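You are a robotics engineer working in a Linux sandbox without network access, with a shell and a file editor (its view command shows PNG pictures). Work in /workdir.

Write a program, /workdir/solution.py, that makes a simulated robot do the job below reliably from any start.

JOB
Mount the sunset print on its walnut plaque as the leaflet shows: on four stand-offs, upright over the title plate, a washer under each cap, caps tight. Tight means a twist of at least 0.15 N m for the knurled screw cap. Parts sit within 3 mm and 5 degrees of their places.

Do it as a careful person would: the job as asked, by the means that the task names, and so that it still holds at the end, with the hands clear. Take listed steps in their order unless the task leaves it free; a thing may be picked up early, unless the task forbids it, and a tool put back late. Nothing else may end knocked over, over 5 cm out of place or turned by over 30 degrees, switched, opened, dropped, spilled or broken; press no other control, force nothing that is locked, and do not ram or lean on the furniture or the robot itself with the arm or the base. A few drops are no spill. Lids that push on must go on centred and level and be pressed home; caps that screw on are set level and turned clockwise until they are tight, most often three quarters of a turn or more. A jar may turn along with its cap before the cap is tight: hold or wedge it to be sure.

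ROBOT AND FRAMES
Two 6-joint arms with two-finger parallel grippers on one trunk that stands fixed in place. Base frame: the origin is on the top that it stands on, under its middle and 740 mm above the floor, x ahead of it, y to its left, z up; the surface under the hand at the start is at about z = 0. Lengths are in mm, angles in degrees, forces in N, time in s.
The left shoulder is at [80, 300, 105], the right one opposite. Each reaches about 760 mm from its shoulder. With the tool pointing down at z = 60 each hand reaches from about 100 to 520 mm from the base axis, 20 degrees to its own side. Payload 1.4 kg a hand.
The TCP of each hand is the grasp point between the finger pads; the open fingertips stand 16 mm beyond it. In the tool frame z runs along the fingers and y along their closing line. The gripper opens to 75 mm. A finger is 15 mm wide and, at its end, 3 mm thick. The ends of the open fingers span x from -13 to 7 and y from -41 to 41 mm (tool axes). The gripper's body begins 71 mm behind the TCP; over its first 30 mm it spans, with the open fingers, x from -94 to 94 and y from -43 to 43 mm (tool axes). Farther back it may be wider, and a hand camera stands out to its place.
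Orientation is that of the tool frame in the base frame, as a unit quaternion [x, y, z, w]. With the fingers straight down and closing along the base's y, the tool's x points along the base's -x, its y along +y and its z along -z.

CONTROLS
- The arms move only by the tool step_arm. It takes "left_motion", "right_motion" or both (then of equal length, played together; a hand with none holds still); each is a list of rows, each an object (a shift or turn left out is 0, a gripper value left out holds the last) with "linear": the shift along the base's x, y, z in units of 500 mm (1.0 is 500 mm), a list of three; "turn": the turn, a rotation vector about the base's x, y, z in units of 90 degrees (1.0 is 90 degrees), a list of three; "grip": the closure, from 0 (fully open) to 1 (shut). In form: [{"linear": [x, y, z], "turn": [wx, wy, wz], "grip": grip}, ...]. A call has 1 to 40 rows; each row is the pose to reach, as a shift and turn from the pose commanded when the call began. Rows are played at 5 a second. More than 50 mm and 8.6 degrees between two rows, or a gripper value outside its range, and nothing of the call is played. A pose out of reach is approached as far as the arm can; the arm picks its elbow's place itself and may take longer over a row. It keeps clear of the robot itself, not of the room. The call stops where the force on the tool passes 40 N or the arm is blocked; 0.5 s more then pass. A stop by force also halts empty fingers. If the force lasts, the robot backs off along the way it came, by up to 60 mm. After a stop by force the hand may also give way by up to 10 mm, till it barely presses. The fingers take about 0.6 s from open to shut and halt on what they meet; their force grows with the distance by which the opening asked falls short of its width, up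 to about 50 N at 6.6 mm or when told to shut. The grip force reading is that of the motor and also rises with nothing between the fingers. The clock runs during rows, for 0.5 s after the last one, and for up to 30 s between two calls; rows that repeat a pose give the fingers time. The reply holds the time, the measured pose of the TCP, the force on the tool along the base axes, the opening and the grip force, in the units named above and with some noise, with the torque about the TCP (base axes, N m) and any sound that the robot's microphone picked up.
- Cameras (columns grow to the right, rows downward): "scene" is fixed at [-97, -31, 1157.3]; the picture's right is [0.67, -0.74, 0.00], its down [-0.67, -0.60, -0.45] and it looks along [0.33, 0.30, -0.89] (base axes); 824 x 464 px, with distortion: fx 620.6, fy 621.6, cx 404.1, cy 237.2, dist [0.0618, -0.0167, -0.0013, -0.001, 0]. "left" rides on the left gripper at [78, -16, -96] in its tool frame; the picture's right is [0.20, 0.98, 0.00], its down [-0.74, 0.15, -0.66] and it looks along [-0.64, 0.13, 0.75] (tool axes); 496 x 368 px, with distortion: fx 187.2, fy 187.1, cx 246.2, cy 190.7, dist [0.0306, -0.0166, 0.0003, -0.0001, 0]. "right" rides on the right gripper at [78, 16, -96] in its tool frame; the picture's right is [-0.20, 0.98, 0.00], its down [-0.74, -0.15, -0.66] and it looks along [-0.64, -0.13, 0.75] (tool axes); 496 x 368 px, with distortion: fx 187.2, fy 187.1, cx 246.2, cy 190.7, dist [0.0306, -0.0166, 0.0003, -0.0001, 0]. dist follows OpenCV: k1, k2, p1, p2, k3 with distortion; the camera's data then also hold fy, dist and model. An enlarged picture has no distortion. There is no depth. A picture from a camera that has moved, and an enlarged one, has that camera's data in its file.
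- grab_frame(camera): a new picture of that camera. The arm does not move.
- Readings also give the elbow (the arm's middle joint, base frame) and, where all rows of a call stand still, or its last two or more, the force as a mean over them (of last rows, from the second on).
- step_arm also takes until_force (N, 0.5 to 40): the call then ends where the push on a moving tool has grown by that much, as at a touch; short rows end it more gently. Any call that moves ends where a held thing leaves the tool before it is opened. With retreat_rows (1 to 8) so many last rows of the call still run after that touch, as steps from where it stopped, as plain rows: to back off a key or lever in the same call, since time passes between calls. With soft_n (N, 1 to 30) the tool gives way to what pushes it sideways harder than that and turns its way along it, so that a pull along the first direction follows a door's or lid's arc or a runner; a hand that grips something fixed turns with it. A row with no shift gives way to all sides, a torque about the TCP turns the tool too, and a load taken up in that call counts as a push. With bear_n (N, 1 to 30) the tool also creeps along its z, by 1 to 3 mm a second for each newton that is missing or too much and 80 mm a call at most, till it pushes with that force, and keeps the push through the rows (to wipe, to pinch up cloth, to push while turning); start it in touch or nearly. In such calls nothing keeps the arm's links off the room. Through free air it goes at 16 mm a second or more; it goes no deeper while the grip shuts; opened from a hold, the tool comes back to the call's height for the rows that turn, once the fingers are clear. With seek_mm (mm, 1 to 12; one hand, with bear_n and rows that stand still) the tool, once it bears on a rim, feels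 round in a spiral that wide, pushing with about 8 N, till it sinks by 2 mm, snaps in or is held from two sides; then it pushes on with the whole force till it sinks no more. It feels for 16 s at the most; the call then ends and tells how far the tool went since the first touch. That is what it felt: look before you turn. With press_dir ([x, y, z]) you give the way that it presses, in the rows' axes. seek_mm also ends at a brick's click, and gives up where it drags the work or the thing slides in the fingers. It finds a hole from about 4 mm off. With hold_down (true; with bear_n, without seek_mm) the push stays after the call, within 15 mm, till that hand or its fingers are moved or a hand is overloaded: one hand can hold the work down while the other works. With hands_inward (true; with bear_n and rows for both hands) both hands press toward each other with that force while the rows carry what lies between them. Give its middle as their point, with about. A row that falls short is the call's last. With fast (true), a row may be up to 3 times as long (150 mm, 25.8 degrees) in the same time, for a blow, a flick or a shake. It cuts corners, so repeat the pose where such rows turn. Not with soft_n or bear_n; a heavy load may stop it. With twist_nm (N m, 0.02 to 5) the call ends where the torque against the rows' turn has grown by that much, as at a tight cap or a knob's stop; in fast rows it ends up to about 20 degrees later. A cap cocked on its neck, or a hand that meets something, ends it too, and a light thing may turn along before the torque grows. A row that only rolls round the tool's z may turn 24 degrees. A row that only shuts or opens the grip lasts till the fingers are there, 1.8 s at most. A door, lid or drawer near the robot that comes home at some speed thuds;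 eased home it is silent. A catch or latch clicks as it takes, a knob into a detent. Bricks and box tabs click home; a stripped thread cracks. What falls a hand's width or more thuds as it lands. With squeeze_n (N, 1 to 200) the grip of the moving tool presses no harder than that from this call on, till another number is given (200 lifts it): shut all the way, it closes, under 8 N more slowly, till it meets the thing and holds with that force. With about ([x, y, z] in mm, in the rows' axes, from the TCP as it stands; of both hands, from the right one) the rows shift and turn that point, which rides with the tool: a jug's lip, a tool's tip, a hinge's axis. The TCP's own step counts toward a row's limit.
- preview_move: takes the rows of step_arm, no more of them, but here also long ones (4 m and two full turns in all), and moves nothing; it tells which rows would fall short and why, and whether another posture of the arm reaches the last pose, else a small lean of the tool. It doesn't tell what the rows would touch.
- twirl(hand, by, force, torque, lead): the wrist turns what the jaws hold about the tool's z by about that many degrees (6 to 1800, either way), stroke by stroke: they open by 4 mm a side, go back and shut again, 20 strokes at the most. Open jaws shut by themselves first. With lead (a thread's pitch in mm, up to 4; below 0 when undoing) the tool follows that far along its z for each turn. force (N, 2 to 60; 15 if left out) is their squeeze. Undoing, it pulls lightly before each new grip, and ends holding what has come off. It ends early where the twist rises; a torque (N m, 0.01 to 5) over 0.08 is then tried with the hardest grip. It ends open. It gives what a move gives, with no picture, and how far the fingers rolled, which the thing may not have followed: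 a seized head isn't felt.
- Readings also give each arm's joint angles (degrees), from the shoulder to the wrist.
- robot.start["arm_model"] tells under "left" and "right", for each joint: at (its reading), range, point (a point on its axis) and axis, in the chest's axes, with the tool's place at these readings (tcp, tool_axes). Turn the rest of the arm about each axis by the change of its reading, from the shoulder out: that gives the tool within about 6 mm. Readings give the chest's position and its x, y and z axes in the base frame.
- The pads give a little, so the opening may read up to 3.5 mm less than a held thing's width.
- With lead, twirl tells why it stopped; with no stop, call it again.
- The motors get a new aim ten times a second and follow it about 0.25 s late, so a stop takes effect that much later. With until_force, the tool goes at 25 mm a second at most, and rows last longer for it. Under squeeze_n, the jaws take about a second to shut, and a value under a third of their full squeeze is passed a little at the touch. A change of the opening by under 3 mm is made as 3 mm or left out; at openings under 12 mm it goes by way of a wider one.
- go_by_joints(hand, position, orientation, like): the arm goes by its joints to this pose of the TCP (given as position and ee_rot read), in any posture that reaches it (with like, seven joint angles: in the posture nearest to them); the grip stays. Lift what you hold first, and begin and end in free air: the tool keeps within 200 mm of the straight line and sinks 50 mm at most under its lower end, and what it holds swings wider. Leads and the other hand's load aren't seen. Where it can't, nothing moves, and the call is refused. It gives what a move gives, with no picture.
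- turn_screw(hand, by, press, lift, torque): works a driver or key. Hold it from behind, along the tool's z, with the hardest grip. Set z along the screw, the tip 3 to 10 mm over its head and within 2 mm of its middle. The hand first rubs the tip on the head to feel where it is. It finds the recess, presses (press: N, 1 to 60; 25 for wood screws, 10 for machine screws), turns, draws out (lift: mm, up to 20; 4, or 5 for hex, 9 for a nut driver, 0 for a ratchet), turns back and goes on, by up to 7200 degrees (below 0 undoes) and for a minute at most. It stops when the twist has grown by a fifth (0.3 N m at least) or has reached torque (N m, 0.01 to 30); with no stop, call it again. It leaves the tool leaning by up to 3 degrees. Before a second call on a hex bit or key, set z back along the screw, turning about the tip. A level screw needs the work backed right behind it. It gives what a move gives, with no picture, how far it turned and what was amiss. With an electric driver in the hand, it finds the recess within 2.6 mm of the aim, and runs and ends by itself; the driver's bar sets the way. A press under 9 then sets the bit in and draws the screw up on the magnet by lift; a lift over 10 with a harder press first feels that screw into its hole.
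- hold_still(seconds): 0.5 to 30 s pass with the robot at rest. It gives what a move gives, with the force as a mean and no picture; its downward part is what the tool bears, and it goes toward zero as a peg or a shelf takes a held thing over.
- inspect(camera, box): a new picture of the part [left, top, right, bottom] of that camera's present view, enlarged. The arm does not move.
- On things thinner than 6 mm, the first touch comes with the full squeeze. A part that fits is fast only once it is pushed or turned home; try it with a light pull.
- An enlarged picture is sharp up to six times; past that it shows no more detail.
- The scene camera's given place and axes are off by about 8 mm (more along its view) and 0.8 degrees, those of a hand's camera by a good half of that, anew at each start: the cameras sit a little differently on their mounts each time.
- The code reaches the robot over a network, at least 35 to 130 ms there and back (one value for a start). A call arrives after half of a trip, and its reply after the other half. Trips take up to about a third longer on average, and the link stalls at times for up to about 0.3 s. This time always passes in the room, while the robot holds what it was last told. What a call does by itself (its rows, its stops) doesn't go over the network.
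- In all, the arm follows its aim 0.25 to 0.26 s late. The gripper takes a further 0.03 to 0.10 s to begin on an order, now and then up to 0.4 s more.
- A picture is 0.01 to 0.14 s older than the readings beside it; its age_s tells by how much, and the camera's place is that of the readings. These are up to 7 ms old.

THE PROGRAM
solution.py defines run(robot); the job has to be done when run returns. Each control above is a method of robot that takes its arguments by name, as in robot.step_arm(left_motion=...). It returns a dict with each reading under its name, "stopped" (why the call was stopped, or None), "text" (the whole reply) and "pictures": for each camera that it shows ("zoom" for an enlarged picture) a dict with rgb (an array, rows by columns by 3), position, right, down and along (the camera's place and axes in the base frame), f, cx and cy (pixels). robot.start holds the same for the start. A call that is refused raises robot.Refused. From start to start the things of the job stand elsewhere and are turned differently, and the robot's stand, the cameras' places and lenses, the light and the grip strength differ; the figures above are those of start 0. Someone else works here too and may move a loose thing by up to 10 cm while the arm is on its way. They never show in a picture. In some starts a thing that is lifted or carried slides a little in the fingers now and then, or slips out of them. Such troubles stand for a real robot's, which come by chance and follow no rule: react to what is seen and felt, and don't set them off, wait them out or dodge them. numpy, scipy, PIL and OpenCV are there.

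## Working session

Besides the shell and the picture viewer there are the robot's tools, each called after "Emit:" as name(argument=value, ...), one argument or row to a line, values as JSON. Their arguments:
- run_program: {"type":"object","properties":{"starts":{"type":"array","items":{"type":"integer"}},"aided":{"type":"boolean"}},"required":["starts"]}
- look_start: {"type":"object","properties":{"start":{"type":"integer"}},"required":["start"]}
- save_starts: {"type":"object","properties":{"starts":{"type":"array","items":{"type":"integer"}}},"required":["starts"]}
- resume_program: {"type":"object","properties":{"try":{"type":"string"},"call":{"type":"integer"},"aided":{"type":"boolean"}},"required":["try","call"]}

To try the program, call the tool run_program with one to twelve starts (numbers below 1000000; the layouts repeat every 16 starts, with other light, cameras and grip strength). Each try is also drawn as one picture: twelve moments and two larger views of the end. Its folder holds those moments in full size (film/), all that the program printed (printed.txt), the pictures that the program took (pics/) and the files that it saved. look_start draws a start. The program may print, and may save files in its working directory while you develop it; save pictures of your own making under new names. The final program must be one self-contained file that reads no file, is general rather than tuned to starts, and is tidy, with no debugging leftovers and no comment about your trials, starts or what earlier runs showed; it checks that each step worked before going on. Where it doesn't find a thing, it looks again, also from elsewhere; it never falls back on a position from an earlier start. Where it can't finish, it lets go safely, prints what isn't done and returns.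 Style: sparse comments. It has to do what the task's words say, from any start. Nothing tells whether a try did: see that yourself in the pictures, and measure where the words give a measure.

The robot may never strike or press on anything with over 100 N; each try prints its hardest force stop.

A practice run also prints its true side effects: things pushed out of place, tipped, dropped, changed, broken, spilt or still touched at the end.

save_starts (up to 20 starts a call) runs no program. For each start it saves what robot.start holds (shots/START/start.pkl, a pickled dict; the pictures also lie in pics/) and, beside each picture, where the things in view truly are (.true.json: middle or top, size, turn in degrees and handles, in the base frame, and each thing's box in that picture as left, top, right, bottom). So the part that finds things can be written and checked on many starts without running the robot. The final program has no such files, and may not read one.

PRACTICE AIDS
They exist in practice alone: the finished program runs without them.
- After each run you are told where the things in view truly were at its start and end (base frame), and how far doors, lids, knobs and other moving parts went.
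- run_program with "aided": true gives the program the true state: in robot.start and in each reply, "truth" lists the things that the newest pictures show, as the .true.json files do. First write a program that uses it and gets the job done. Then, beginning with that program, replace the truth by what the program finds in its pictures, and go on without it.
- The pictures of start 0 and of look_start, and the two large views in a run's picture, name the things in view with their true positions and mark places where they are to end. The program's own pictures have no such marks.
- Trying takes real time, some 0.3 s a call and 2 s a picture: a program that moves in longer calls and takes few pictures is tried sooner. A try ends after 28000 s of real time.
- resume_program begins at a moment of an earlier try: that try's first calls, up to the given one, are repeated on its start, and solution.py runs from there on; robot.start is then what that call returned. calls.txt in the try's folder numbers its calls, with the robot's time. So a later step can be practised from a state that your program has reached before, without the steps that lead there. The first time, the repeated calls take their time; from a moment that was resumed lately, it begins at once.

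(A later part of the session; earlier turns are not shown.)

```bash
cd /workdir && cat src/scene.py src/sheet.py
```

```text
class Overhead:
    """The fixed camera."""

    def __init__(self, robot, belief, arms):
        self.robot, self.belief, self.arms = robot, belief, arms
        self.at = belief.add(np.zeros(6), np.r_[[9.] * 3, [.8] * 3])
        self.given = View(robot.start['pictures']['scene'])

    def camera(self, view=None, x=None):
        return moved(self.given.T, (self.belief.x if x is None else x)[self.at])

    def shake(self, view):
        return np.r_[[.1] * 3, [.005] * 3]

    def place(self, view):
        view.T = self.camera()

    def picture(self, name, **args):
        pic, = getattr(self.robot, name)(camera='scene', **args)['pictures'].values()
        view = View(pic, self.given.gain)
        view.source = self
        self.place(view)
        return view.covered([hull for arm in self.arms for hull in arm_hulls(arm, arm.q, arm.width)])

    def look(self):
        return self.picture('grab_frame')

    def zoom(self, point, span):
        return self.picture('inspect', box=self.given.box(app(inv(self.camera()), point), span))


class Part:
    """A small part as last seen: its middle, and how often and how well it has shown as each kind."""

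    def __init__(self, middle):
        self.middle, self.axis, self.votes, self.weight = middle, UP, {}, 0.
        self.examined, self.snags = False, 0

    @property
    def kind(self):
        return max(self.votes, key=self.votes.get)

    def post(self):
        leans = abs(self.axis[2]) < .97
        return *self.middle[:2], 11. + 3 * leans, self.middle[2] + max(self.kind.height / 2, 11 * leans)


class Scene:
    """Both arms, and what they have seen."""

    def __init__(self, robot):
        self.robot, self.belief, self.room = robot, Belief(), Room()
        self.left, self.right = self.arms = [Arm(robot, side, self.belief) for side in ('left', 'right')]
        self.overhead = Overhead(robot, self.belief, self.arms)
        self.plaque = Thing(self.belief, self.plaque_model, self.plaque_pattern, 0., PLAQUE[2])
        self.board = Thing(self.belief, board_model, board_pattern, 0., BOARD[2])
        self.print = Thing(self.belief, print_model, print_pattern, PRINT[2], PRINT[2])
        self.things = [self.plaque, self.board, self.print]
        self.stack, self.mounted, self.rest, self.stray = [PLAQUE[2]] * 4, False, None, None
        self.parts, self.views, self.parked = [], {arm: [arm.wide] for arm in self.arms}, set()
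        self.searches = 0
        self.chart()

    def plaque_model(self, eye, view):
        return plaque_model(eye, view, self.stack, self.mounted)

    def plaque_pattern(self, P):
        return plaque_pattern(P, self.mounted)

    def other(self, arm):
        return self.right if arm is self.left else self.left

    def holder(self):
        return next((arm for arm in self.arms if arm.hold), None)

    def stud(self, k):
        return app(self.plaque.pose(), STUDS[k])

    def pins(self):
        return app(self.board.pose(), [(x, y, 0.) for x in (-78, -26, 26, 78) for y in (-58, 58)])

    def stacks(self):
        """The posts that the parts on the studs make."""
        return [(*self.stud(k)[:2], 11., z) for k, z in enumerate(self.stack) if z > PLAQUE[2]]

    def furnish(self, arm=None, spare=None, idle=True):
        """Tells the room what stands in it, but for what stands at the spare place."""
        blocks, posts = [], [(*a.chain.base[:2], 50., 450.) for a in self.arms if a is not arm]
        if self.plaque.known:
            blocks.append((self.plaque.pose(), PLAQUE, -1.))
            posts += [(*self.stud(k)[:2], 3., STUDS[k, 2]) for k in range(4)] + self.stacks()
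        if self.mounted:
            blocks.append((self.plaque.pose() @ pose(p=SEAT), PRINT - UP, -1.))
        if self.board.known:
            blocks.append((self.board.pose(), BOARD, -1.))
            posts += [(*p[:2], 3., 21.) for p in self.pins()]
        if self.rest is not None:
            blocks.append((self.rest, REST + (3., 3., 0.), -1.))
        if self.print.known and self.print in self.things:
            blocks.append((self.print.pose(), PRINT, -1.))
        if self.stray is not None:
            level = pose(rz(heading(self.stray[:3, 0])), (*self.stray[:2, 3], 0.))
            blocks.append((level, vec(*PRINT[:2], app(self.stray, SHEET)[:, 2].max()), -1.))
        posts += [part.post() for part in self.parts]
        other = self.other(arm)
        self.room.balls = arm_balls(other, other.q, other.hold) if arm and idle else []
        self.room.blocks = blocks
        self.room.posts = [p for p in posts if spare is None or math.dist(p[:2], spare[:2]) > 5]

    def hand_room(self, arm, berth=0.):
        """Furnishes the room for a hand that may touch the print, and keeps this berth from the stand-offs."""
        self.furnish(arm, idle=False)
        self.room.blocks = [block for block in self.room.blocks if block[1][0] != PRINT[0]]
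        self.room.posts += [(x, y, r + berth, z + berth / 2) for x, y, r, z in self.stacks()]

    def chart(self):
        self.furnish()
        self.room.chart([view for views in self.views.values() for view in views])

    def support(self, p):
        """The height of what lies under this point."""
        self.furnish()
        return max([size[2] for T, size, _ in self.room.blocks if within(app(inv(T), p), size)], default=0.)

    def strain(self, arm, tools, width, least=1.):
        """A cost for coming near to joint limits and things in these poses; infinite if they can't be taken."""
        path = []
        for T in tools:
            path.append(arm.solve(T))
            if arm.chain.room(path[-1]) < 3:
                return np.inf
        room, clear = min(map(arm.chain.room, path)), self.room.clearance(arm, path, width).min()
        return np.inf if clear < least else (max(0., 9 - room) / 5) ** 2 + (max(0., 7 - clear) / 4) ** 2

    def travel(self, arm, goal, width=None):
        width = arm.width if width is None else width
        self.furnish(arm)
        path = None if goal is None else self.room.route(arm, arm.q, goal, max(width, arm.width))
        if path is None:
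            raise Setback('no clear path')
        self.parked.discard(arm)
        arm.follow(path, **({} if arm.hold else {'grip': width}))
        if np.abs(arm.q - goal).max() > 4:
            print('  astray', arm.q - goal)  #D
            arm.settle()
            arm.follow([goal])

    def park(self, arm):
        """Folds the arm away to its own side."""
        away = -arm.chain.sign
        for bearing in (75., 50., 25., 0.) * (arm not in self.parked):
            goal = vec(bearing * away, -10., 98., 80., 0., 60. * away)
            self.furnish(arm)
            if self.room.clearance(arm, [goal], arm.width, arm.hold)[0] > 20 * (bearing > 0):
                self.travel(arm, goal)
                self.parked.add(arm)
                break

    def survey(self, arm, bearings=(5, -25, -55, 0, 32, 60), reach=330):
        """Sweeps the hand's camera over the table, from the middle outward as far as the wall allows."""
        away, views = -arm.chain.sign, []
        for bearing in bearings:
            if bearing:
                bearing *= away
                goal = leaning(arm, pose(down(bearing - 90 * away, -25), rz(bearing) @ vec(reach, 0, 40) + arm.chain.base))
                self.furnish(arm)
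                width = arm.width if arm.hold else 0.
                if goal is None or self.room.clearance(arm, [goal], width, arm.hold)[0] < 12:
                    continue
                self.travel(arm, goal, width)
                views.append(arm.look())
            if bearing * away >= 0 and len(views) > 1:
                self.take_in(arm, views)
        self.take_in(arm, views)
        self.list_parts(views)
        self.chart()
        return views

    def search(self, arms=None):
        """Surveys the table again, each time from other places."""
        self.searches += 1
        print('search', self.searches)  #D
        aside, reach = ((0, 330), (12, 270), (-12, 390))[self.searches % 3]
        for arm in self.arms:
            self.lift(arm)
        views = []
        for arm in arms or self.arms:
            self.park(self.other(arm))
            views += self.survey(arm, [bearing + aside for bearing in (5, -25, -55, 32, 60)], reach)
        return views

    def regard(self, arms, points, distance):
        """Takes a hand's camera to a new place from which it looks down on these points, best from this far. Gives its arm."""
        best = np.inf, None, None
        for arm in arms:
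            other, view, eye = self.other(arm), arm.wide.bare(), (arm.tool() @ arm.lens())[:3, 3]
            hulls = arm_hulls(other, other.q, other.width) if other.hold else []
            self.furnish(arm, idle=other.hold)
            for far, above, lean in itertools.product((1., 1.3, 1.7, 2.2), (19., 30.), range(-80, 41, 15)):
                spot = app(arm.lens(), far * distance * rx(above) @ UP)
                own = 4 * math.log(far) + ((lean + 41 - above) / 32) ** 2 + above / 30 + .7 * (arm in self.parked)
                for yaw in range(0, 360, 20) if own < best[0] else ():
                    T = pose(down(yaw, lean), points.mean(0)) @ pose(p=-spot)
                    q, view.T = arm.solve(T), T @ arm.lens()
                    if arm.chain.room(q) > 6:
                        cost = own + np.abs(q - arm.q).max() / 150 + 3 * math.exp(-(math.dist(view.T[:3, 3], eye) / 70) ** 2)
                        if cost < best[0] and self.room.clearance(arm, [q], arm.width)[0] > 15:
                            shown = view.covered(hulls + [app(T, hull) for hull in hand_hulls(arm.width)]).clear(view.project(points))
                            best = min(best, (cost + 6 * (1 - shown.mean()), arm, q), key=lambda b: b[0])
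        _, arm, goal = best
        if arm is None:
            raise Setback('there is no place to look from')
        print('  regard', arm.side, f'{best[0]:.1f}', ((arm.tool(goal) @ arm.lens())[:3, 3] - points.mean(0)).round())  #D
        if not self.other(arm).hold:
            self.park(self.other(arm))
        self.travel(arm, goal)
        return arm

    def find_plaque(self, arm):
        if not self.plaque.find([self.overhead.look(), arm.wide]):
            self.search([a for a in self.arms if not isinstance(a.hold, Sheet)])

    def sight(self, arm, k):
        """Learns where the hand stands to this stud. Gives a close picture of the stud."""
        before = self.stud(k)
        self.belief.loosen(self.plaque.at, NUDGE)
        wide, close = arm.look(), arm.zoom(before - 6 * UP, 90)
        fit = self.follow(self.plaque, wide, close)
        print('    plaque', fit and (round(fit.share(), 2), int(fit.hits())), self.stud(k) - before, self.belief.x[arm.at[21:]])  #D
        if fit is None:
            arm.robot.stash('lost', wide, plaque=self.plaque.pose(), stack=list(self.stack), mounted=self.mounted)  #D
            self.find_plaque(arm)
        if fit is None or np.linalg.norm(self.stud(k) - before) > 8:
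            raise Setback('the plaque is not where it was')
        arm.place(close)
        return close

    def lift(self, arm):
        """Takes a hand that is down among the things out of them."""
        if arm not in self.parked and arm.tool()[2, 3] < 70:
            if not arm.hold and arm.width > 16:
                arm.grip(max(arm.width, OPEN), 3)
            arm.rise(35.)

    def recover(self):
        """Lifts the hands clear after a setback, and looks for a part that has left the fingers."""
        for arm in self.arms:
            lost = isinstance(arm.hold, Hold) and arm.width < arm.hold.kind.radius
            if lost:
                arm.hold = None
            self.lift(arm)
            if lost:
                self.search([arm])

    def take_in(self, arm, views):
        fresh = [view for view in views if view not in self.views[arm]]
        if len(self.views[arm]) == 1:
            arm.find_fingers(self.views[arm] + views)
        self.views[arm] += fresh
        for thing in self.things:
            if thing.known:
                for view in sorted(fresh, key=thing.shown, reverse=True):
                    self.follow(thing, view)
            elif fresh:
                thing.find(views)
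        self.chart()

    def follow(self, thing, view, close=None):
        """Learns from a picture where a thing lies, also if it has been moved. Gives the fit or None."""
        view.source.place(view)
        fit = thing.watch(view, close)
        if fit is None and thing.shown(view) > 45:
            before = thing.pose()  #D
            thing.find([view])
            print('  sought anew', thing.top, gap(thing.pose(), before))  #D
            return thing.watch(view, close, .42 if close else .55)
        return fit

    def list_parts(self, views):
        """Adds the loose parts that these pictures show."""
        for view in views:
            view.source.place(view)
            view = view.covered([np.r_[r * circle(8) + (x, y, PLAQUE[2]), r * circle(8) + (x, y, z)]
                                 for x, y, r, z in self.stacks()])
            for kind, px, score, weight, _ in discs(view):
                top = view.on_plane(px, 17.)
                middle = view.on_plane(px, self.ground(kind, top) + kind.height) - UP * kind.height / 2
                on_base = any(within(middle - arm.chain.base, vec(45., 105.)) for arm in self.arms)
                if score < .7 or on_base or middle[0] > self.room.front(middle[1]) + 10:
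                    continue
                part = next((p for p in self.parts if np.linalg.norm((p.middle - middle)[:2]) < 15), None)
                if part is None:
                    self.parts.append(part := Part(middle))
                part.votes[kind] = part.votes.get(kind, 0.) + score ** 4 * math.sqrt(weight)
                if weight * score > part.weight:
                    part.middle, part.weight = middle, weight * score
        self.parts = [part for part in self.parts if max(part.votes.values()) > .2]

    def ground(self, kind, p):
        """The height at which a part would rest here."""
        pinned = kind is WASHER and self.board.known and np.linalg.norm((self.pins() - p)[:, :2], axis=1).min() < 9
        return 17. if pinned else self.support(p)


DEPTH, GAP, TILTS, STEEP = 17., 22., (3., 6., 10., 14., 18., 24., 30.), 12.
SHEET = vec(*((x, y, z) for x in np.linspace(-1, 1, 7) * PRINT[0] for y in np.linspace(-1, 1, 5) * PRINT[1] for z in (-1, 0)))
FACE = vec(*((x, 0., z) for z in range(16, -30, -3) for x in np.linspace(.75 * (z - 25), 7, 6)))
PALM = vec(*((x, 0., -64.) for x in range(-96, 12, 8)), (55., 0., -90.), (85., 0., -80.))


class Pinch:
    """A way to hold the print by its faces. T is the tool's pose in the print's frame; away takes the fingers off it."""

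    def __init__(self, arm, edge, offset, angle, flip):
        E, z, y = pose(rz(90 * edge)), rz(angle) @ vec(1, 0, 0), UP * flip
        tip = vec(DEPTH - PRINT[edge % 2], offset, -.5)
< truncated lines 319-552 >
...pp(P, SHEET), ((0, 0), (0, 1)))).min() < 35 else 0.
                    scene.room.balls = arm_balls(other.arm, q)
                    cost += scene.strain(pinch.arm, [P @ shifted(T, n * pinch.away) for n in (0, 1, 2)], self.WIDE, 6.)
            best = min(best, (cost, P), key=lambda b: b[0])
        return best

    def confirm(self, arm):
        """Looks whether the print lies as believed. If not, its rest may have been moved with it."""
        scene, before = self.scene, self.scene.print.pose()
        wide, far = arm.look(), scene.overhead.zoom(before[:3, 3], 420)
        fits = [scene.print.watch(view) for view in (far, wide)]
        print('  print seen', [fit and (round(fit.share(), 2), int(fit.hits())) for fit in fits], gap(scene.print.pose(), before))  #D
        if not any(fits):
            self.lost = not scene.print.find([scene.overhead.look(), wide])
            scene.rest = scene.print.pose() @ inv(before) @ scene.rest
            raise Setback('the print is not where it was')

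    def ready(self, arm, T, width):
        """Goes to this pose, and feels there what it is to hold nothing."""
        self.scene.travel(arm, leaning(arm, T), width)
        arm.grip(0., 7, squeeze_n=200)
        self.empty[arm] = arm.squeeze
        arm.grip(width, 3)

    def shut(self, pinch):
        arm = pinch.arm
        arm.grip(0., 7)
        print(f'  shut {arm.width:.1f} {arm.squeeze:.0f}/{self.empty[arm]:.0f}', arm.aim - arm.q, arm.force)  #D
        if not self.holds(arm):
            raise Setback('the fingers missed the print')
        arm.hold, self.pinch, self.retreat = Sheet(self.at, arm, inv(pinch.T), pinch.spot, self.SLIP), pinch, None
        pinch.snags -= 1

    def take(self):
        scene, pinch = self.scene, self.first_pinch()
        arm, tilt = pinch.arm, self.tilt(pinch, self.lying())
        pinch.snags += .5
        scene.park(scene.other(arm))
        self.ready(arm, shifted(self.lying().stations(pinch, tilt)[2], 45 * UP), GAP)
        if scene.stray is None:
            self.confirm(arm)
        held, flat, back = self.lying().stations(pinch, tilt)
        lifted = [self.lying().tool(pinch, tilt, lift) for lift in np.arange(STEEP, 31., 6.)]
        pinch.snags += .5
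        self.retreat = arm, GAP, None, back
        for T in back, flat:
            arm.slide(T, within=2.)
            print('  off', gap(arm.tool(), T)[:3])  #D
            if math.dist(arm.tool()[:3, 3], T[:3, 3]) > 4.5:
                raise Setback('the hand is held back')
        self.retreat = arm, GAP, flat, back
        arm.slide(lifted[0], within=3.)
        self.shut(pinch)
        scene.stray, scene.things = None, [thing for thing in scene.things if thing is not scene.print]
        arm.follow([q for a, b in zip(lifted, lifted[1:] + [shifted(held, 30 * UP)]) for q in arm.straight(b, a) or [None]], 12.)
        self.feel(arm)

    def feel(self, arm):
        if not self.holds(arm):
            raise Setback('the print has left the fingers')

    def measure(self, arm):
        """Has the other hand's camera find how the print sits in the fingers. Tells whether it also saw the plaque."""
        scene, sheet = self.scene, arm.hold
        self.feel(arm)
        for doubts in (.3, 1.5, 1.5):
            view = scene.regard([scene.other(arm)], app(sheet.pose(), SHEET), 280.).zoom(sheet.pose()[:3, 3], 420)
            view = view.covered(arm_hulls(arm, arm.q, arm.width))
            scene.belief.loosen(self.at, doubts * self.SLIP)
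            seen = self.follow_plaque(view, sheet, 15.)
            found = sheet.locate(view, [sheet.pose() @ pose(rz(turn), sheet.pivot) @ pose(p=-sheet.pivot) for turn in (6, -6, 13, -13, 24, -24)])
            arm.robot.stash('sheet', view, P=sheet.pose(), plaque=scene.plaque.pose(), stack=list(scene.stack))  #D
            print('    sheet', found, sheet.belief.x[self.at])  #D
            if found:
                break
        return seen

    def follow_plaque(self, view, sheet, margin):
        """Learns where the plaque is from what the print leaves to be seen of it. Tells whether that was enough."""
        scene, before = self.scene, self.scene.plaque.pose()
        scene.belief.loosen(scene.plaque.at, NUDGE)
        fit = scene.follow(scene.plaque, view.covered([app(sheet.pose(), SHEET * (1 + margin / PRINT * (1, 1, 0)))]))
        print('    plaque', fit and (round(fit.share(), 2), int(fit.hits())), gap(scene.plaque.pose(), before))  #D
        return fit is not None

    def hand_over(self, taking, P):
        scene, giving = self.scene, self.pinch
        giver, taker = giving.arm, taking.arm
        taking.snags += 1
        scene.park(taker)
        scene.travel(giver, giver.solve(P @ inv(giver.hold.held())))
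        self.measure(giver)
        flat, back = (giver.hold.pose() @ shifted(taking.T, n * taking.away) for n in (0, 2))
        self.ready(taker, back, self.WIDE)
        self.retreat = taker, self.WIDE, None, back
        taker.slide(flat, within=2.)
        away = giver.hold.pose()[:3, :3] @ giving.away
        self.shut(taking)
        self.retreat = giver, self.WIDE, None, shifted(giver.tool(), 2 * away)
        self.withdraw()
        scene.park(giver)
        self.feel(taker)

    def withdraw(self):
        """Opens the fingers that are round the print's edge and takes them away."""
        (arm, width, flat, back), self.retreat = self.retreat, None
        arm.hold = None
        arm.grip(width, 3)
        if flat is not None:
            arm.slide(flat, 5., within=2.5)
        arm.slide(back, 8.)
        arm.rise(45., 20.)

    def carry(self, arm, lie, swing=0.):
        """Takes the print over the place where it is to lie, or aside of that by a swing of the arm. Gives its tilt."""
        tilt = self.tilt(self.pinch, lie)
        T = lie.tool(self.pinch, tilt, T=inv(arm.hold.held()))
        goals = (arm.solve(shifted(T, h * UP)) for h in (35, 25, 15))
        self.scene.travel(arm, next((q + swing * np.eye(6)[0] for q in goals if arm.chain.room(q) > 1), None))
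        return tilt

    def lower(self, arm, lie, tilt):
        """Lays the print down. The fingers stay shut while it is so steep that it would slide."""
        T = inv(arm.hold.held())
        held, flat, back = lie.stations(self.pinch, tilt, T)
        arm.slide(shifted(held, 9 * UP), within=1.5)
        for lift in np.arange(max(tilt, STEEP), STEEP - 1, -6.):
            arm.slide(lie.tool(self.pinch, tilt, lift, T), 6.)
        self.retreat, self.scene.stray, self.lost = (arm, GAP, flat, back), lie.P, True
        self.withdraw()

    def lay(self, arm):
        """Lays the print on the tips of the studs, its holes as near to them as can be."""
        scene, before = self.scene, self.scene.plaque.pose()
        far = math.dist(scene.other(arm).chain.base, before[:3, 3]) > 640
        scene.park(scene.other(arm))
        tilt = self.carry(arm, self.on_studs(), far * (30 * arm.chain.sign - heading(before[:3, 3] - arm.chain.base)))
        seen = self.measure(arm)
        scene.park(scene.other(arm))
        if far:
            self.carry(arm, self.on_studs())
        if not self.follow_plaque(arm.look(), arm.hold, 4.) and not seen:
            scene.find_plaque(arm)
        print('  lay tilt', tilt, gap(scene.plaque.pose(), before))  #D
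        if stride(scene.plaque.pose(), before) > 15:
            raise Setback('the plaque is not where it was')
        self.feel(arm)
        self.lower(arm, self.on_studs(), tilt)
        self.perch(pose(p=vec(*SEAT[:2], self.TIPS)))

    def perch(self, T):
        """Takes a first look at the print on the studs."""
        self.perched = Sheet(self.at, self.scene.plaque, T, np.zeros(3), np.ones(6))
        self.review(6.)

    def review(self, shift):
        """Looks from above whether the print has dropped onto the stand-offs, still rests on studs, or has left them."""
        scene, sheet, self.lost = self.scene, self.perched, True
        for _ in range(3):
            view = scene.regard(scene.arms, app(sheet.pose(), SHEET), 260.).zoom(sheet.pose()[:3, 3], 400)
            if self.follow_plaque(view, sheet, 3. + shift):
                break
        self.observe(view, shift)
        off = self.misses()
        if self.dropped() and np.abs(off[:, :2]).max() < 3:
            scene.mounted, scene.stack, scene.stray, self.perched = True, [SEAT[2]] * 4, None, None
        elif not within(app(inv(sheet.held()), STUDS), PRINT, 1.).all():
            self.perched = None

    def observe(self, view, shift=0.):
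        """Finds how the print lies, which may have shifted so far. Each hole is on the tip of its stud, or round its foot."""
        scene, sheet, guesses, self.lost = self.scene, self.perched, [], True
        if shift:
            scene.belief.loosen(self.at, (shift, shift, 6., 4., 3., shift / 2))
            level = pose(rz(heading(sheet.pose()[:3, 0])), (*sheet.pose()[:2, 3], 0.))
            lies = [(np.eye(3), self.TIPS), (np.eye(3), SEAT[2])] + [(R(s * a), 45.7) for R, a in ((rx, 6.5), (ry, 3.7)) for s in (-1, 1)]
            guesses = [level @ pose(R, z * UP) for R, z in lies]
        if not sheet.locate(view, guesses):
            scene.robot.stash('seated', view, P=sheet.pose(), plaque=scene.plaque.pose(), stack=list(self.scene.stack))  #D
            raise Setback('the print is not where it was')
        print('  holes', self.misses().round(1).tolist())  #D
        through = min(self.THREADINGS, key=lambda t: np.abs(self.misses()[:, 2] - t * self.FALL).max())
        if shift and np.abs(self.misses()[:, 2] - through * self.FALL).max() < 4.5:
            noise = np.diag(np.c_[np.where(through, 1.2, 99.)[:, None] * (1, 1), [.3] * 4].ravel() ** 2)
            scene.belief.learn(lambda x: (self.misses(x) - np.outer(through, self.FALL * UP)).ravel(), self.at, noise)
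            print('  holes', self.misses().round(1).tolist(), through)  #D
        scene.robot.stash('seated', view, P=sheet.pose(), plaque=scene.plaque.pose(), stack=list(self.scene.stack))  #D
        scene.stray, self.lost = sheet.pose(), False

    def dropped(self):
        return self.misses()[:, 2].max() < .7 * self.FALL

    def misses(self, x=None):
        return app(self.perched.held(x), HOLES) - STUDS - UP

    def best_push(self):
        """The push that does most for its cost: push, arm, finger and lean."""
        scene, P, best = self.scene, self.perched.pose(), (np.inf,)
        gains = {push: push.reach(self.misses()) for push in self.pushes}
        most = max(.01, *(gain for _, gain in gains.values()))
        for arm in scene.arms:
            scene.hand_room(arm)
            for (push, (d, gain)), hand, lean in itertools.product(gains.items(), (1, -1), (0., 12., -12., 24., -24.)):
                T = push.tool(P, hand, lean)
                cost = 5 * (1 - gain / most) + (lean / 24) ** 2 + .7 * (arm in scene.parked) - T[:3, 0] @ (T[:3, 3] - P[:3, 3]) / 110
                if gain > 0 and cost < best[0]:
                    cost += scene.strain(arm, [T, shifted(T, 25 * UP)], Push.NARROW + 10 + 2 * d)
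                    best = min(best, (cost, push, arm, hand, lean), key=lambda b: b[0])
        if best[0] == np.inf:
            self.perched = None
            raise Setback('the print cannot be pushed into place')
        return best[1:]

    def nudge(self):
        """Shoves the print a little toward where its holes meet the studs."""
        scene, sheet = self.scene, self.perched
        push, arm, hand, lean = self.best_push()
        print('push', push.name, arm.side, hand, lean, np.round(push.reach(self.misses()), 1))  #D
        scene.park(scene.other(arm))
        scene.travel(arm, arm.solve(shifted(push.tool(sheet.pose(), hand, lean), 25 * UP)), Push.NARROW)
        for height in (12., 0.):
            self.observe(arm.look())
            arm.slide(shifted(push.tool(sheet.pose(), hand, lean), height * UP), 6., within=1.5)
        self.observe(arm.look(), .5)
        short, heights = 0., self.misses()[:, 2]
        for n in range(3):
            d = push.reach(self.misses())[0]
            if self.dropped() or n and (d < .7 or short > 1.5 or np.abs(self.misses()[:, 2] - heights).max() > 5):
                break
            width = push.opening(sheet.pose(), arm.tool()) + 2 * (max(d, .8) + short)
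            arm.widen(width)
            arm.grip(Push.NARROW, 2)
            self.observe(arm.look(), d / 2 + 1.)
            short = max(-2., (width - push.opening(sheet.pose(), arm.tool())) / 2)
            print(f'  pushed {d:.1f} at {width:.1f} short {short:.1f}', arm.aim - arm.q)  #D
        arm.rise(25.)
        self.review(2.)

    def find(self):
        """Searches for the print, which may lie anyhow: where it was last, and then all over the table."""
        scene, best, self.perched = self.scene, None, None
        scene.things = [thing for thing in scene.things if thing is not scene.print]
        (x, y), arms, views = self.lying().P[:2, 3], scene.arms, []
        self.searches += 1
        if self.searches > 1:
            (x, y, _), _ = matches(scene.search() + [scene.overhead.look()], print_pattern, 40., count=1)[0]
        for distance in (330., 260.):
            arm = scene.regard(arms, SHEET + (x, y, 40.), distance)
            arms, views = [arm], views + [arm.look()]
            (x, y, yaw), score = matches(views, print_pattern, 40., count=1)[0]
            print('  pattern', x, y, yaw, score)  #D
            if score < .25:
                raise Setback('the print is not to be seen')
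        for view, thing in itertools.product(views, scene.things):
            scene.follow(thing, view)
        for view in views:
            arm.place(view)
        for z, lean in itertools.product((41., 22., 55.), (vec(0, 0, 0), *(15 * circle(4)))):
            T = pose(rz(yaw) @ rotv(lean), views[0].on_plane(views[0].project(vec(x, y, 40.)), z))
            fit = track(views, print_model, T, doubt((15., 15., 15.), 10.), (24, 14, 8, 4, 2))
            best = fit if best is None or fit.hits() > best.hits() else best
        print(f'  found print {best.share():.2f} {best.hits()}', best.T[:3, 3], best.T[:3, 2])  #D
        for view in views: arm.robot.stash('sheet', view, P=best.T, plaque=None)  #D
        if best.share() < .65 or best.hits() < 100:
            raise Setback('the print is not to be seen')
        self.lost, self.searches, scene.stray, P = False, 0, best.T, best.T
        if np.abs(app(inv(scene.plaque.pose()) @ P, HOLES) - STUDS).max() < 18:
            self.perch(inv(scene.plaque.pose()) @ P)
        elif P[2, 2] > .998 and abs(P[2, 3] - PRINT[2]) < 4 and not within(app(inv(scene.plaque.pose()), P[:3, 3]), PLAQUE):
            scene.stray = None
            scene.belief.reset(scene.print.at, (*P[:2, 3], heading(P[:3, 0])), (2., 2., 1.))
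            scene.things.append(scene.print)
            if not within(app(inv(scene.rest), P[:3, 3]), REST):
                scene.rest = pose(scene.rest[:3, :3], (*P[:2, 3], 0.))
```

```bash
cd /workdir && sed -n 1,255p src/sheet.py
```

```text
DEPTH, GAP, TILTS, STEEP = 17., 22., (3., 6., 10., 14., 18., 24., 30.), 12.
SHEET = vec(*((x, y, z) for x in np.linspace(-1, 1, 7) * PRINT[0] for y in np.linspace(-1, 1, 5) * PRINT[1] for z in (-1, 0)))
FACE = vec(*((x, 0., z) for z in range(16, -30, -3) for x in np.linspace(.75 * (z - 25), 7, 6)))
PALM = vec(*((x, 0., -64.) for x in range(-96, 12, 8)), (55., 0., -90.), (85., 0., -80.))


class Pinch:
    """A way to hold the print by its faces. T is the tool's pose in the print's frame; away takes the fingers off it."""

    def __init__(self, arm, edge, offset, angle, flip):
        E, z, y = pose(rz(90 * edge)), rz(angle) @ vec(1, 0, 0), UP * flip
        tip = vec(DEPTH - PRINT[edge % 2], offset, -.5)
        self.arm, self.T, self.spot = arm, E @ pose(np.c_[np.cross(y, z), y, z], tip - 16 * z), app(E, tip - 8 * z)
        self.away = next(-d * E[:3, 0] for d in range(27, 200, 3)
                         if not within(app(self.T, np.r_[FACE, PALM]) - d * E[:3, 0], PRINT, 9).any())
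        self.fits = np.linalg.norm(self.away) < 40 and not within(app(self.T, PALM), PRINT, 8).any()
        self.cost, self.snags = (angle / 50) ** 2 + (offset / 70) ** 2 + .7 * (flip != arm.chain.sign), 0
        self.name = arm.side[0], edge, offset, angle, int(flip * arm.chain.sign)  #D


class Sheet(Thing):
    """The print as it rides on a carrier, an arm or the plaque. The belief keeps how it has shifted about a pivot."""
    weight, top = 2., 60.

    def __init__(self, at, carrier, T, pivot, sigma):
        self.belief, self.model, self.at, self.uses = carrier.belief, print_model, at, np.r_[at, carrier.at]
        self.carrier, self.T, self.pivot = carrier, T, pivot
        self.belief.reset(at, np.zeros(6), sigma)

    def held(self, x=None):
        return self.T @ moved(pose(p=self.pivot), (self.belief.x if x is None else x)[self.at]) @ pose(p=-self.pivot)

    def pose(self, x=None):
        return self.carrier.pose(x) @ self.held(x)

    def points(self):
        return app(self.held(), SHEET)

    def locate(self, view, guesses=()):
        """Learns from this picture, also trying these poses of the print. Tells whether it was found."""
        fit = max((self.measure(view, None, P) for P in (None, *guesses)), key=lambda fit: fit.hits() * fit.share())
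        print(f'      sheet {fit.share():.2f} {fit.hits()}', gap(fit.T, self.pose()))  #D
        return self.accept(fit)


class Lie:
    """The print at P on a support of some size, over whose far edge it tips when lifted at a spot."""

    def __init__(self, P, support=None, size=HOLES[2]):
        self.P, self.support, self.size = P, P if support is None else support, size

    def hinge(self, spot):
        """That edge, as a pose with x away from the spot; None if the print would tip over a corner."""
        middle = app(inv(self.support), self.P[:3, 3])
        way = (middle - app(inv(self.support) @ self.P, spot))[:2]
        reach = (np.sign(way) * self.size[:2] - middle[:2]) / (way + 1e-9)
        k = int(np.where(reach > 0, reach, np.inf).argmin())
        if abs(middle[:2] + way * reach[k])[1 - k] > self.size[1 - k] - 8:
            return None
        return self.support @ pose(rz(90 * k + 180 * (way[k] < 0))) @ pose(p=(self.size[k], 0, middle[2] - 1))

    def tool(self, pinch, tilt, lift=90., T=None):
        """The pose of a tool that holds the print, tipped by tilt, as T; or its edge, with the print tipped only by lift."""
        H = self.hinge(pinch.spot)
        held, now = (H @ pose(ry(a)) @ inv(H) @ self.P for a in (tilt, min(lift, tilt)))
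        return shifted(held @ (pinch.T if T is None else T), app(now, pinch.spot) - app(held, pinch.spot))

    def stations(self, pinch, tilt, T=None):
        """Tool poses: holding the tipped print, round the edge of the lying one, and drawn back from that."""
        flat = self.tool(pinch, tilt, 0., T)
        return self.tool(pinch, tilt, T=T), flat, shifted(flat, self.P[:3, :3] @ pinch.away)

    def play(self, tool):
        """How far the open fingers stay from the print's faces."""
        T = inv(self.P) @ tool
        sides = [(app(T, FACE + (0, s * GAP / 2, 0)) + .5 * UP) * (1, 1, s * np.sign(T[2, 1])) for s in (-1, 1)]
        return min(P[within(P, PRINT, 3), 2].min(initial=9.) for P in sides)


class Push:
    """A way to shove the print on the tips of the studs: the back of a finger meets its rim as the gripper opens."""
    NARROW, BACK, SPREAD = 14., vec(-2., 2.8, 10.), np.linalg.norm(HOLES[0])

    def __init__(self, edge, place):
        self.way = rz(90 * edge)[:, 0]
        self.spot = rz(90 * edge) @ vec(-PRINT[edge % 2], place * PRINT[1 - edge % 2], -.5)
        twist = np.linalg.pinv(np.c_[np.eye(2), np.cross(UP, self.spot)[:2] / self.SPREAD]) @ self.way[:2]
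        self.shifts = twist[:2] + twist[2] * np.cross(UP, HOLES)[:, :2] / self.SPREAD
        self.name = edge, round(float(place), 2)  #D

    def reach(self, misses):
        """How far to push so that the holes miss their studs least, and by how much that lessens the misses."""
        misses = misses[:, :2]
        d = max(0., -(misses * self.shifts).sum() / (self.shifts ** 2).sum())
        return d, (np.linalg.norm(misses) - np.linalg.norm(misses + d * self.shifts)) / 2

    def tool(self, P, hand, lean):
        """The pose from which to push; hand tells which finger does it."""
        R = down(heading(P[:3, :3] @ self.way) - 90 * hand, lean)
        return pose(R, app(P, self.spot) - R @ ((self.BACK + (0., self.NARROW / 2 + 5., 0.)) * (1, hand, 1)))

    def opening(self, P, tool):
        """The opening at which the finger meets the rim."""
        return 2 * (abs(app(inv(tool) @ P, self.spot)[1]) - self.BACK[1])


class Mounting:
    """Brings the print from its rest onto the studs, if need be from hand to hand."""
    SLIP, WIDE, TIPS, FALL = vec(6., 6., .5, 1.5, 1.5, 3.), 38., STUDS[0, 2] + 1., SEAT[2] - STUDS[0, 2] - 1.
    THREADINGS = vec((0, 0, 0, 0), (1, 1, 1, 1), *(np.roll((1, 1, 0, 0), k) for k in range(4)))

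    def __init__(self, scene):
        self.scene, self.at = scene, scene.belief.add(np.zeros(6), np.ones(6))
        self.pinch, self.retreat, self.perched, self.lost = None, None, None, False
        self.berth, self.searches, self.empty = 5., 0, {}
        self.pinches = [pinch for arm in scene.arms for edge in range(4)
                        for offset in ((-55, -28, 0, 28, 55) if edge % 2 else (-40, -20, 0, 20, 40)) for angle in range(-60, 61, 15)
                        for flip in (1, -1) if (pinch := Pinch(arm, edge, offset, angle, flip)).fits]
        self.pushes = [Push(edge, place) for edge in range(4) for place in np.linspace(-.84, .84, 7)]
        fists = np.array([app(pinch.T, FIST[:, :3]) for pinch in self.pinches])
        sides, bearings = np.array([(pinch.arm.chain.sign, heading(pinch.T[:3, 2])) for pinch in self.pinches]).T
        apart = np.array([(np.linalg.norm(fists[:, :, None] - fist, axis=-1) - FIST[:, 3:] - FIST[:, 3]).min((1, 2)) for fist in fists])
        skew = np.abs(wrap((bearings - bearings[:, None]) * sides - 100))
        cost = 1.5 + (np.maximum(skew - 25, 0) / 30) ** 2 + (np.maximum(35 - apart, 0) / 20) ** 2
        self.passing = np.where((sides != sides[:, None]) & (apart > 10) & (skew < 66), cost, np.inf)

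    def step(self):
        """Does what comes next. Tells whether the print is mounted."""
        arm = self.scene.holder()
        if self.scene.mounted:
            return True
        if self.lost:
            self.find()
        elif self.perched:
            self.nudge()
        elif arm is None:
            self.take()
        else:
            meeting = self.next_meeting()
            self.hand_over(*meeting) if meeting else self.lay(arm)
        return False

    def holds(self, arm):
        """The print is too thin to show in the opening, but the motor presses harder on it than on nothing."""
        return arm.squeeze > 1.15 * self.empty[arm]

    def recover(self):
        if self.retreat:
            self.withdraw()
            self.lost = self.scene.holder() is None
        arm = self.scene.holder()
        if arm and not self.holds(arm):
            self.scene.stray, arm.hold, self.lost = pose(p=(*arm.hold.pose()[:2, 3], PRINT[2])), None, True
        elif arm:
            self.pinch.snags += 1
        self.scene.recover()

    def give_up(self):
        """Lays the print where that is easiest."""
        if arm := self.scene.holder():
            rest = self.scene.rest
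            lies = [self.on_studs()] + [Lie(pose(rz(yaw), rest[:3, 3] + PRINT[2] * UP), rest, REST) for yaw in range(0, 360, 15)]
            self.scene.hand_room(arm)
            lie = min(lies, key=lambda lie: self.effort(self.pinch, lie)[0])
            self.lower(arm, lie, self.carry(arm, lie))

    def on_studs(self):
        return Lie(self.scene.plaque.pose() @ pose(p=vec(*SEAT[:2], self.TIPS - 2.)))

    def lying(self):
        scene = self.scene
        return Lie(scene.print.pose(), scene.rest, REST) if scene.stray is None else Lie(scene.stray)

    def effort(self, pinch, lie):
        """The cost of making or giving up this pinch, and the tilt that it takes."""
        best, arm = (np.inf, None), pinch.arm
        if lie.hinge(pinch.spot) is None or np.linalg.norm(app(lie.P @ pinch.T, Chain.HAND) - arm.chain.base) > 620:
            return best
        for tilt in TILTS:
            if (cost := (tilt / 14) ** 2) < best[0]:
                held, flat, back = lie.stations(pinch, tilt)
                tools = flat, back, held, moved(flat, gap(back, flat) / 2), shifted(held, 25 * UP), shifted(back, 25 * UP)
                if (cost := cost + self.scene.strain(arm, tools, GAP, 2.5)) < best[0]:
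                    cost += (max(0., 6 - lie.play(flat)) / 1.5) ** 2 + (max(0., abs(arm.solve(held)[4]) - 60) / 20) ** 2
                    best = min(best, (cost, tilt), key=lambda b: b[0])
        return best

    def efforts(self, lie):
        out = []
        for arm in self.scene.arms:
            self.scene.hand_room(arm, self.berth)
            out += [self.effort(pinch, lie)[0] for pinch in self.pinches if pinch.arm is arm]
        return np.array(out)

    def tilt(self, pinch, lie):
        self.scene.hand_room(pinch.arm, self.berth)
        tilt = self.effort(pinch, lie)[1]
        if tilt is None:
            self.berth /= 2
            raise Setback('there is no room to hold the print there')
        return tilt

    def prospects(self):
        """For each pinch, the cost of laying the print on the studs from it, and of making it and all that must follow."""
        own, snags = np.array([(pinch.cost, pinch.snags) for pinch in self.pinches]).T
        end = 1.5 * self.efforts(self.on_studs()) + 2 * snags
        whole = own + 2 * snags + end
        for _ in range(3):
            whole = own + 2 * snags + np.minimum(end, (self.passing + whole).min(1))
        return end, whole

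    def first_pinch(self):
        costs = self.efforts(self.lying()) + self.prospects()[1]
        print('print plan', self.pinches[costs.argmin()].name, f'{costs.min():.1f}')  #D
        if not np.isfinite(costs.min()):
            self.berth /= 2
            raise Setback('the print cannot be grasped where it lies')
        return self.pinches[costs.argmin()]

    def next_meeting(self):
        """The other hand's pinch and the print's pose for a hand-over; None if the print is better laid down as it is held."""
        (end, whole), now = self.prospects(), self.pinches.index(self.pinch)
        onward, best = self.passing[now] + whole, (end[now], None)
        for k in np.argsort(onward)[:40]:
            if onward[k] < best[0]:
                cost, P = self.meeting(self.pinches[k])
                best = min(best, (onward[k] + max(0., cost - 2.), (self.pinches[k], P)), key=lambda b: b[0])
        print('  onward', f'{end[now]:.1f} {onward.min():.1f} {best[0]:.1f}', best[1] and (best[1][0].name, best[1][1][:3, 3], round(heading(best[1][1][:3, 0]))))  #D
        return best[1]

    def meeting(self, taking):
        """The best place to hold the print level for this pinch of the other hand, with its cost."""
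        scene, pair, places, best = self.scene, (self.pinch, taking), [], (np.inf, None)
        grips, between = (inv(self.pinch.arm.hold.held()), taking.T), heading(self.pinch.T[:3, 2] + taking.T[:3, 2])
        for x, y, z, yaw in itertools.product(range(220, 461, 60), range(-180, 181, 60), (130, 210), range(-45, 46, 15)):
            P = pose(rz(yaw - between), (x, y, z))
            qs = [pinch.arm.solve(P @ T) for pinch, T in zip(pair, grips)]
            room = [pinch.arm.chain.room(q) for pinch, q in zip(pair, qs)]
            if min(room) > 6:
                places.append((sum((max(0., abs(q[4]) - 45) / 25) ** 2 + (max(0., 18 - r) / 12) ** 2 for q, r in zip(qs, room))
                               + abs(y) / 400 + (x + z) / 600, P, qs))
        for cost, P, qs in sorted(places, key=lambda place: place[0]):
            for pinch, T, other, q in zip(pair, grips, pair[::-1], qs[::-1]):
                if cost < best[0]:
                    scene.hand_room(pinch.arm)
                    cost += np.inf if scene.room.distance(np.pad(app(P, SHEET), ((0, 0), (0, 1)))).min() < 35 else 0.
                    scene.room.balls = arm_balls(other.arm, q)
                    cost += scene.strain(pinch.arm, [P @ shifted(T, n * pinch.away) for n in (0, 1, 2)], self.WIDE, 6.)
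            best = min(best, (cost, P), key=lambda b: b[0])
        return best

    def confirm(self, arm):
        """Looks whether the print lies as believed. If not, its rest may have been moved with it."""
```

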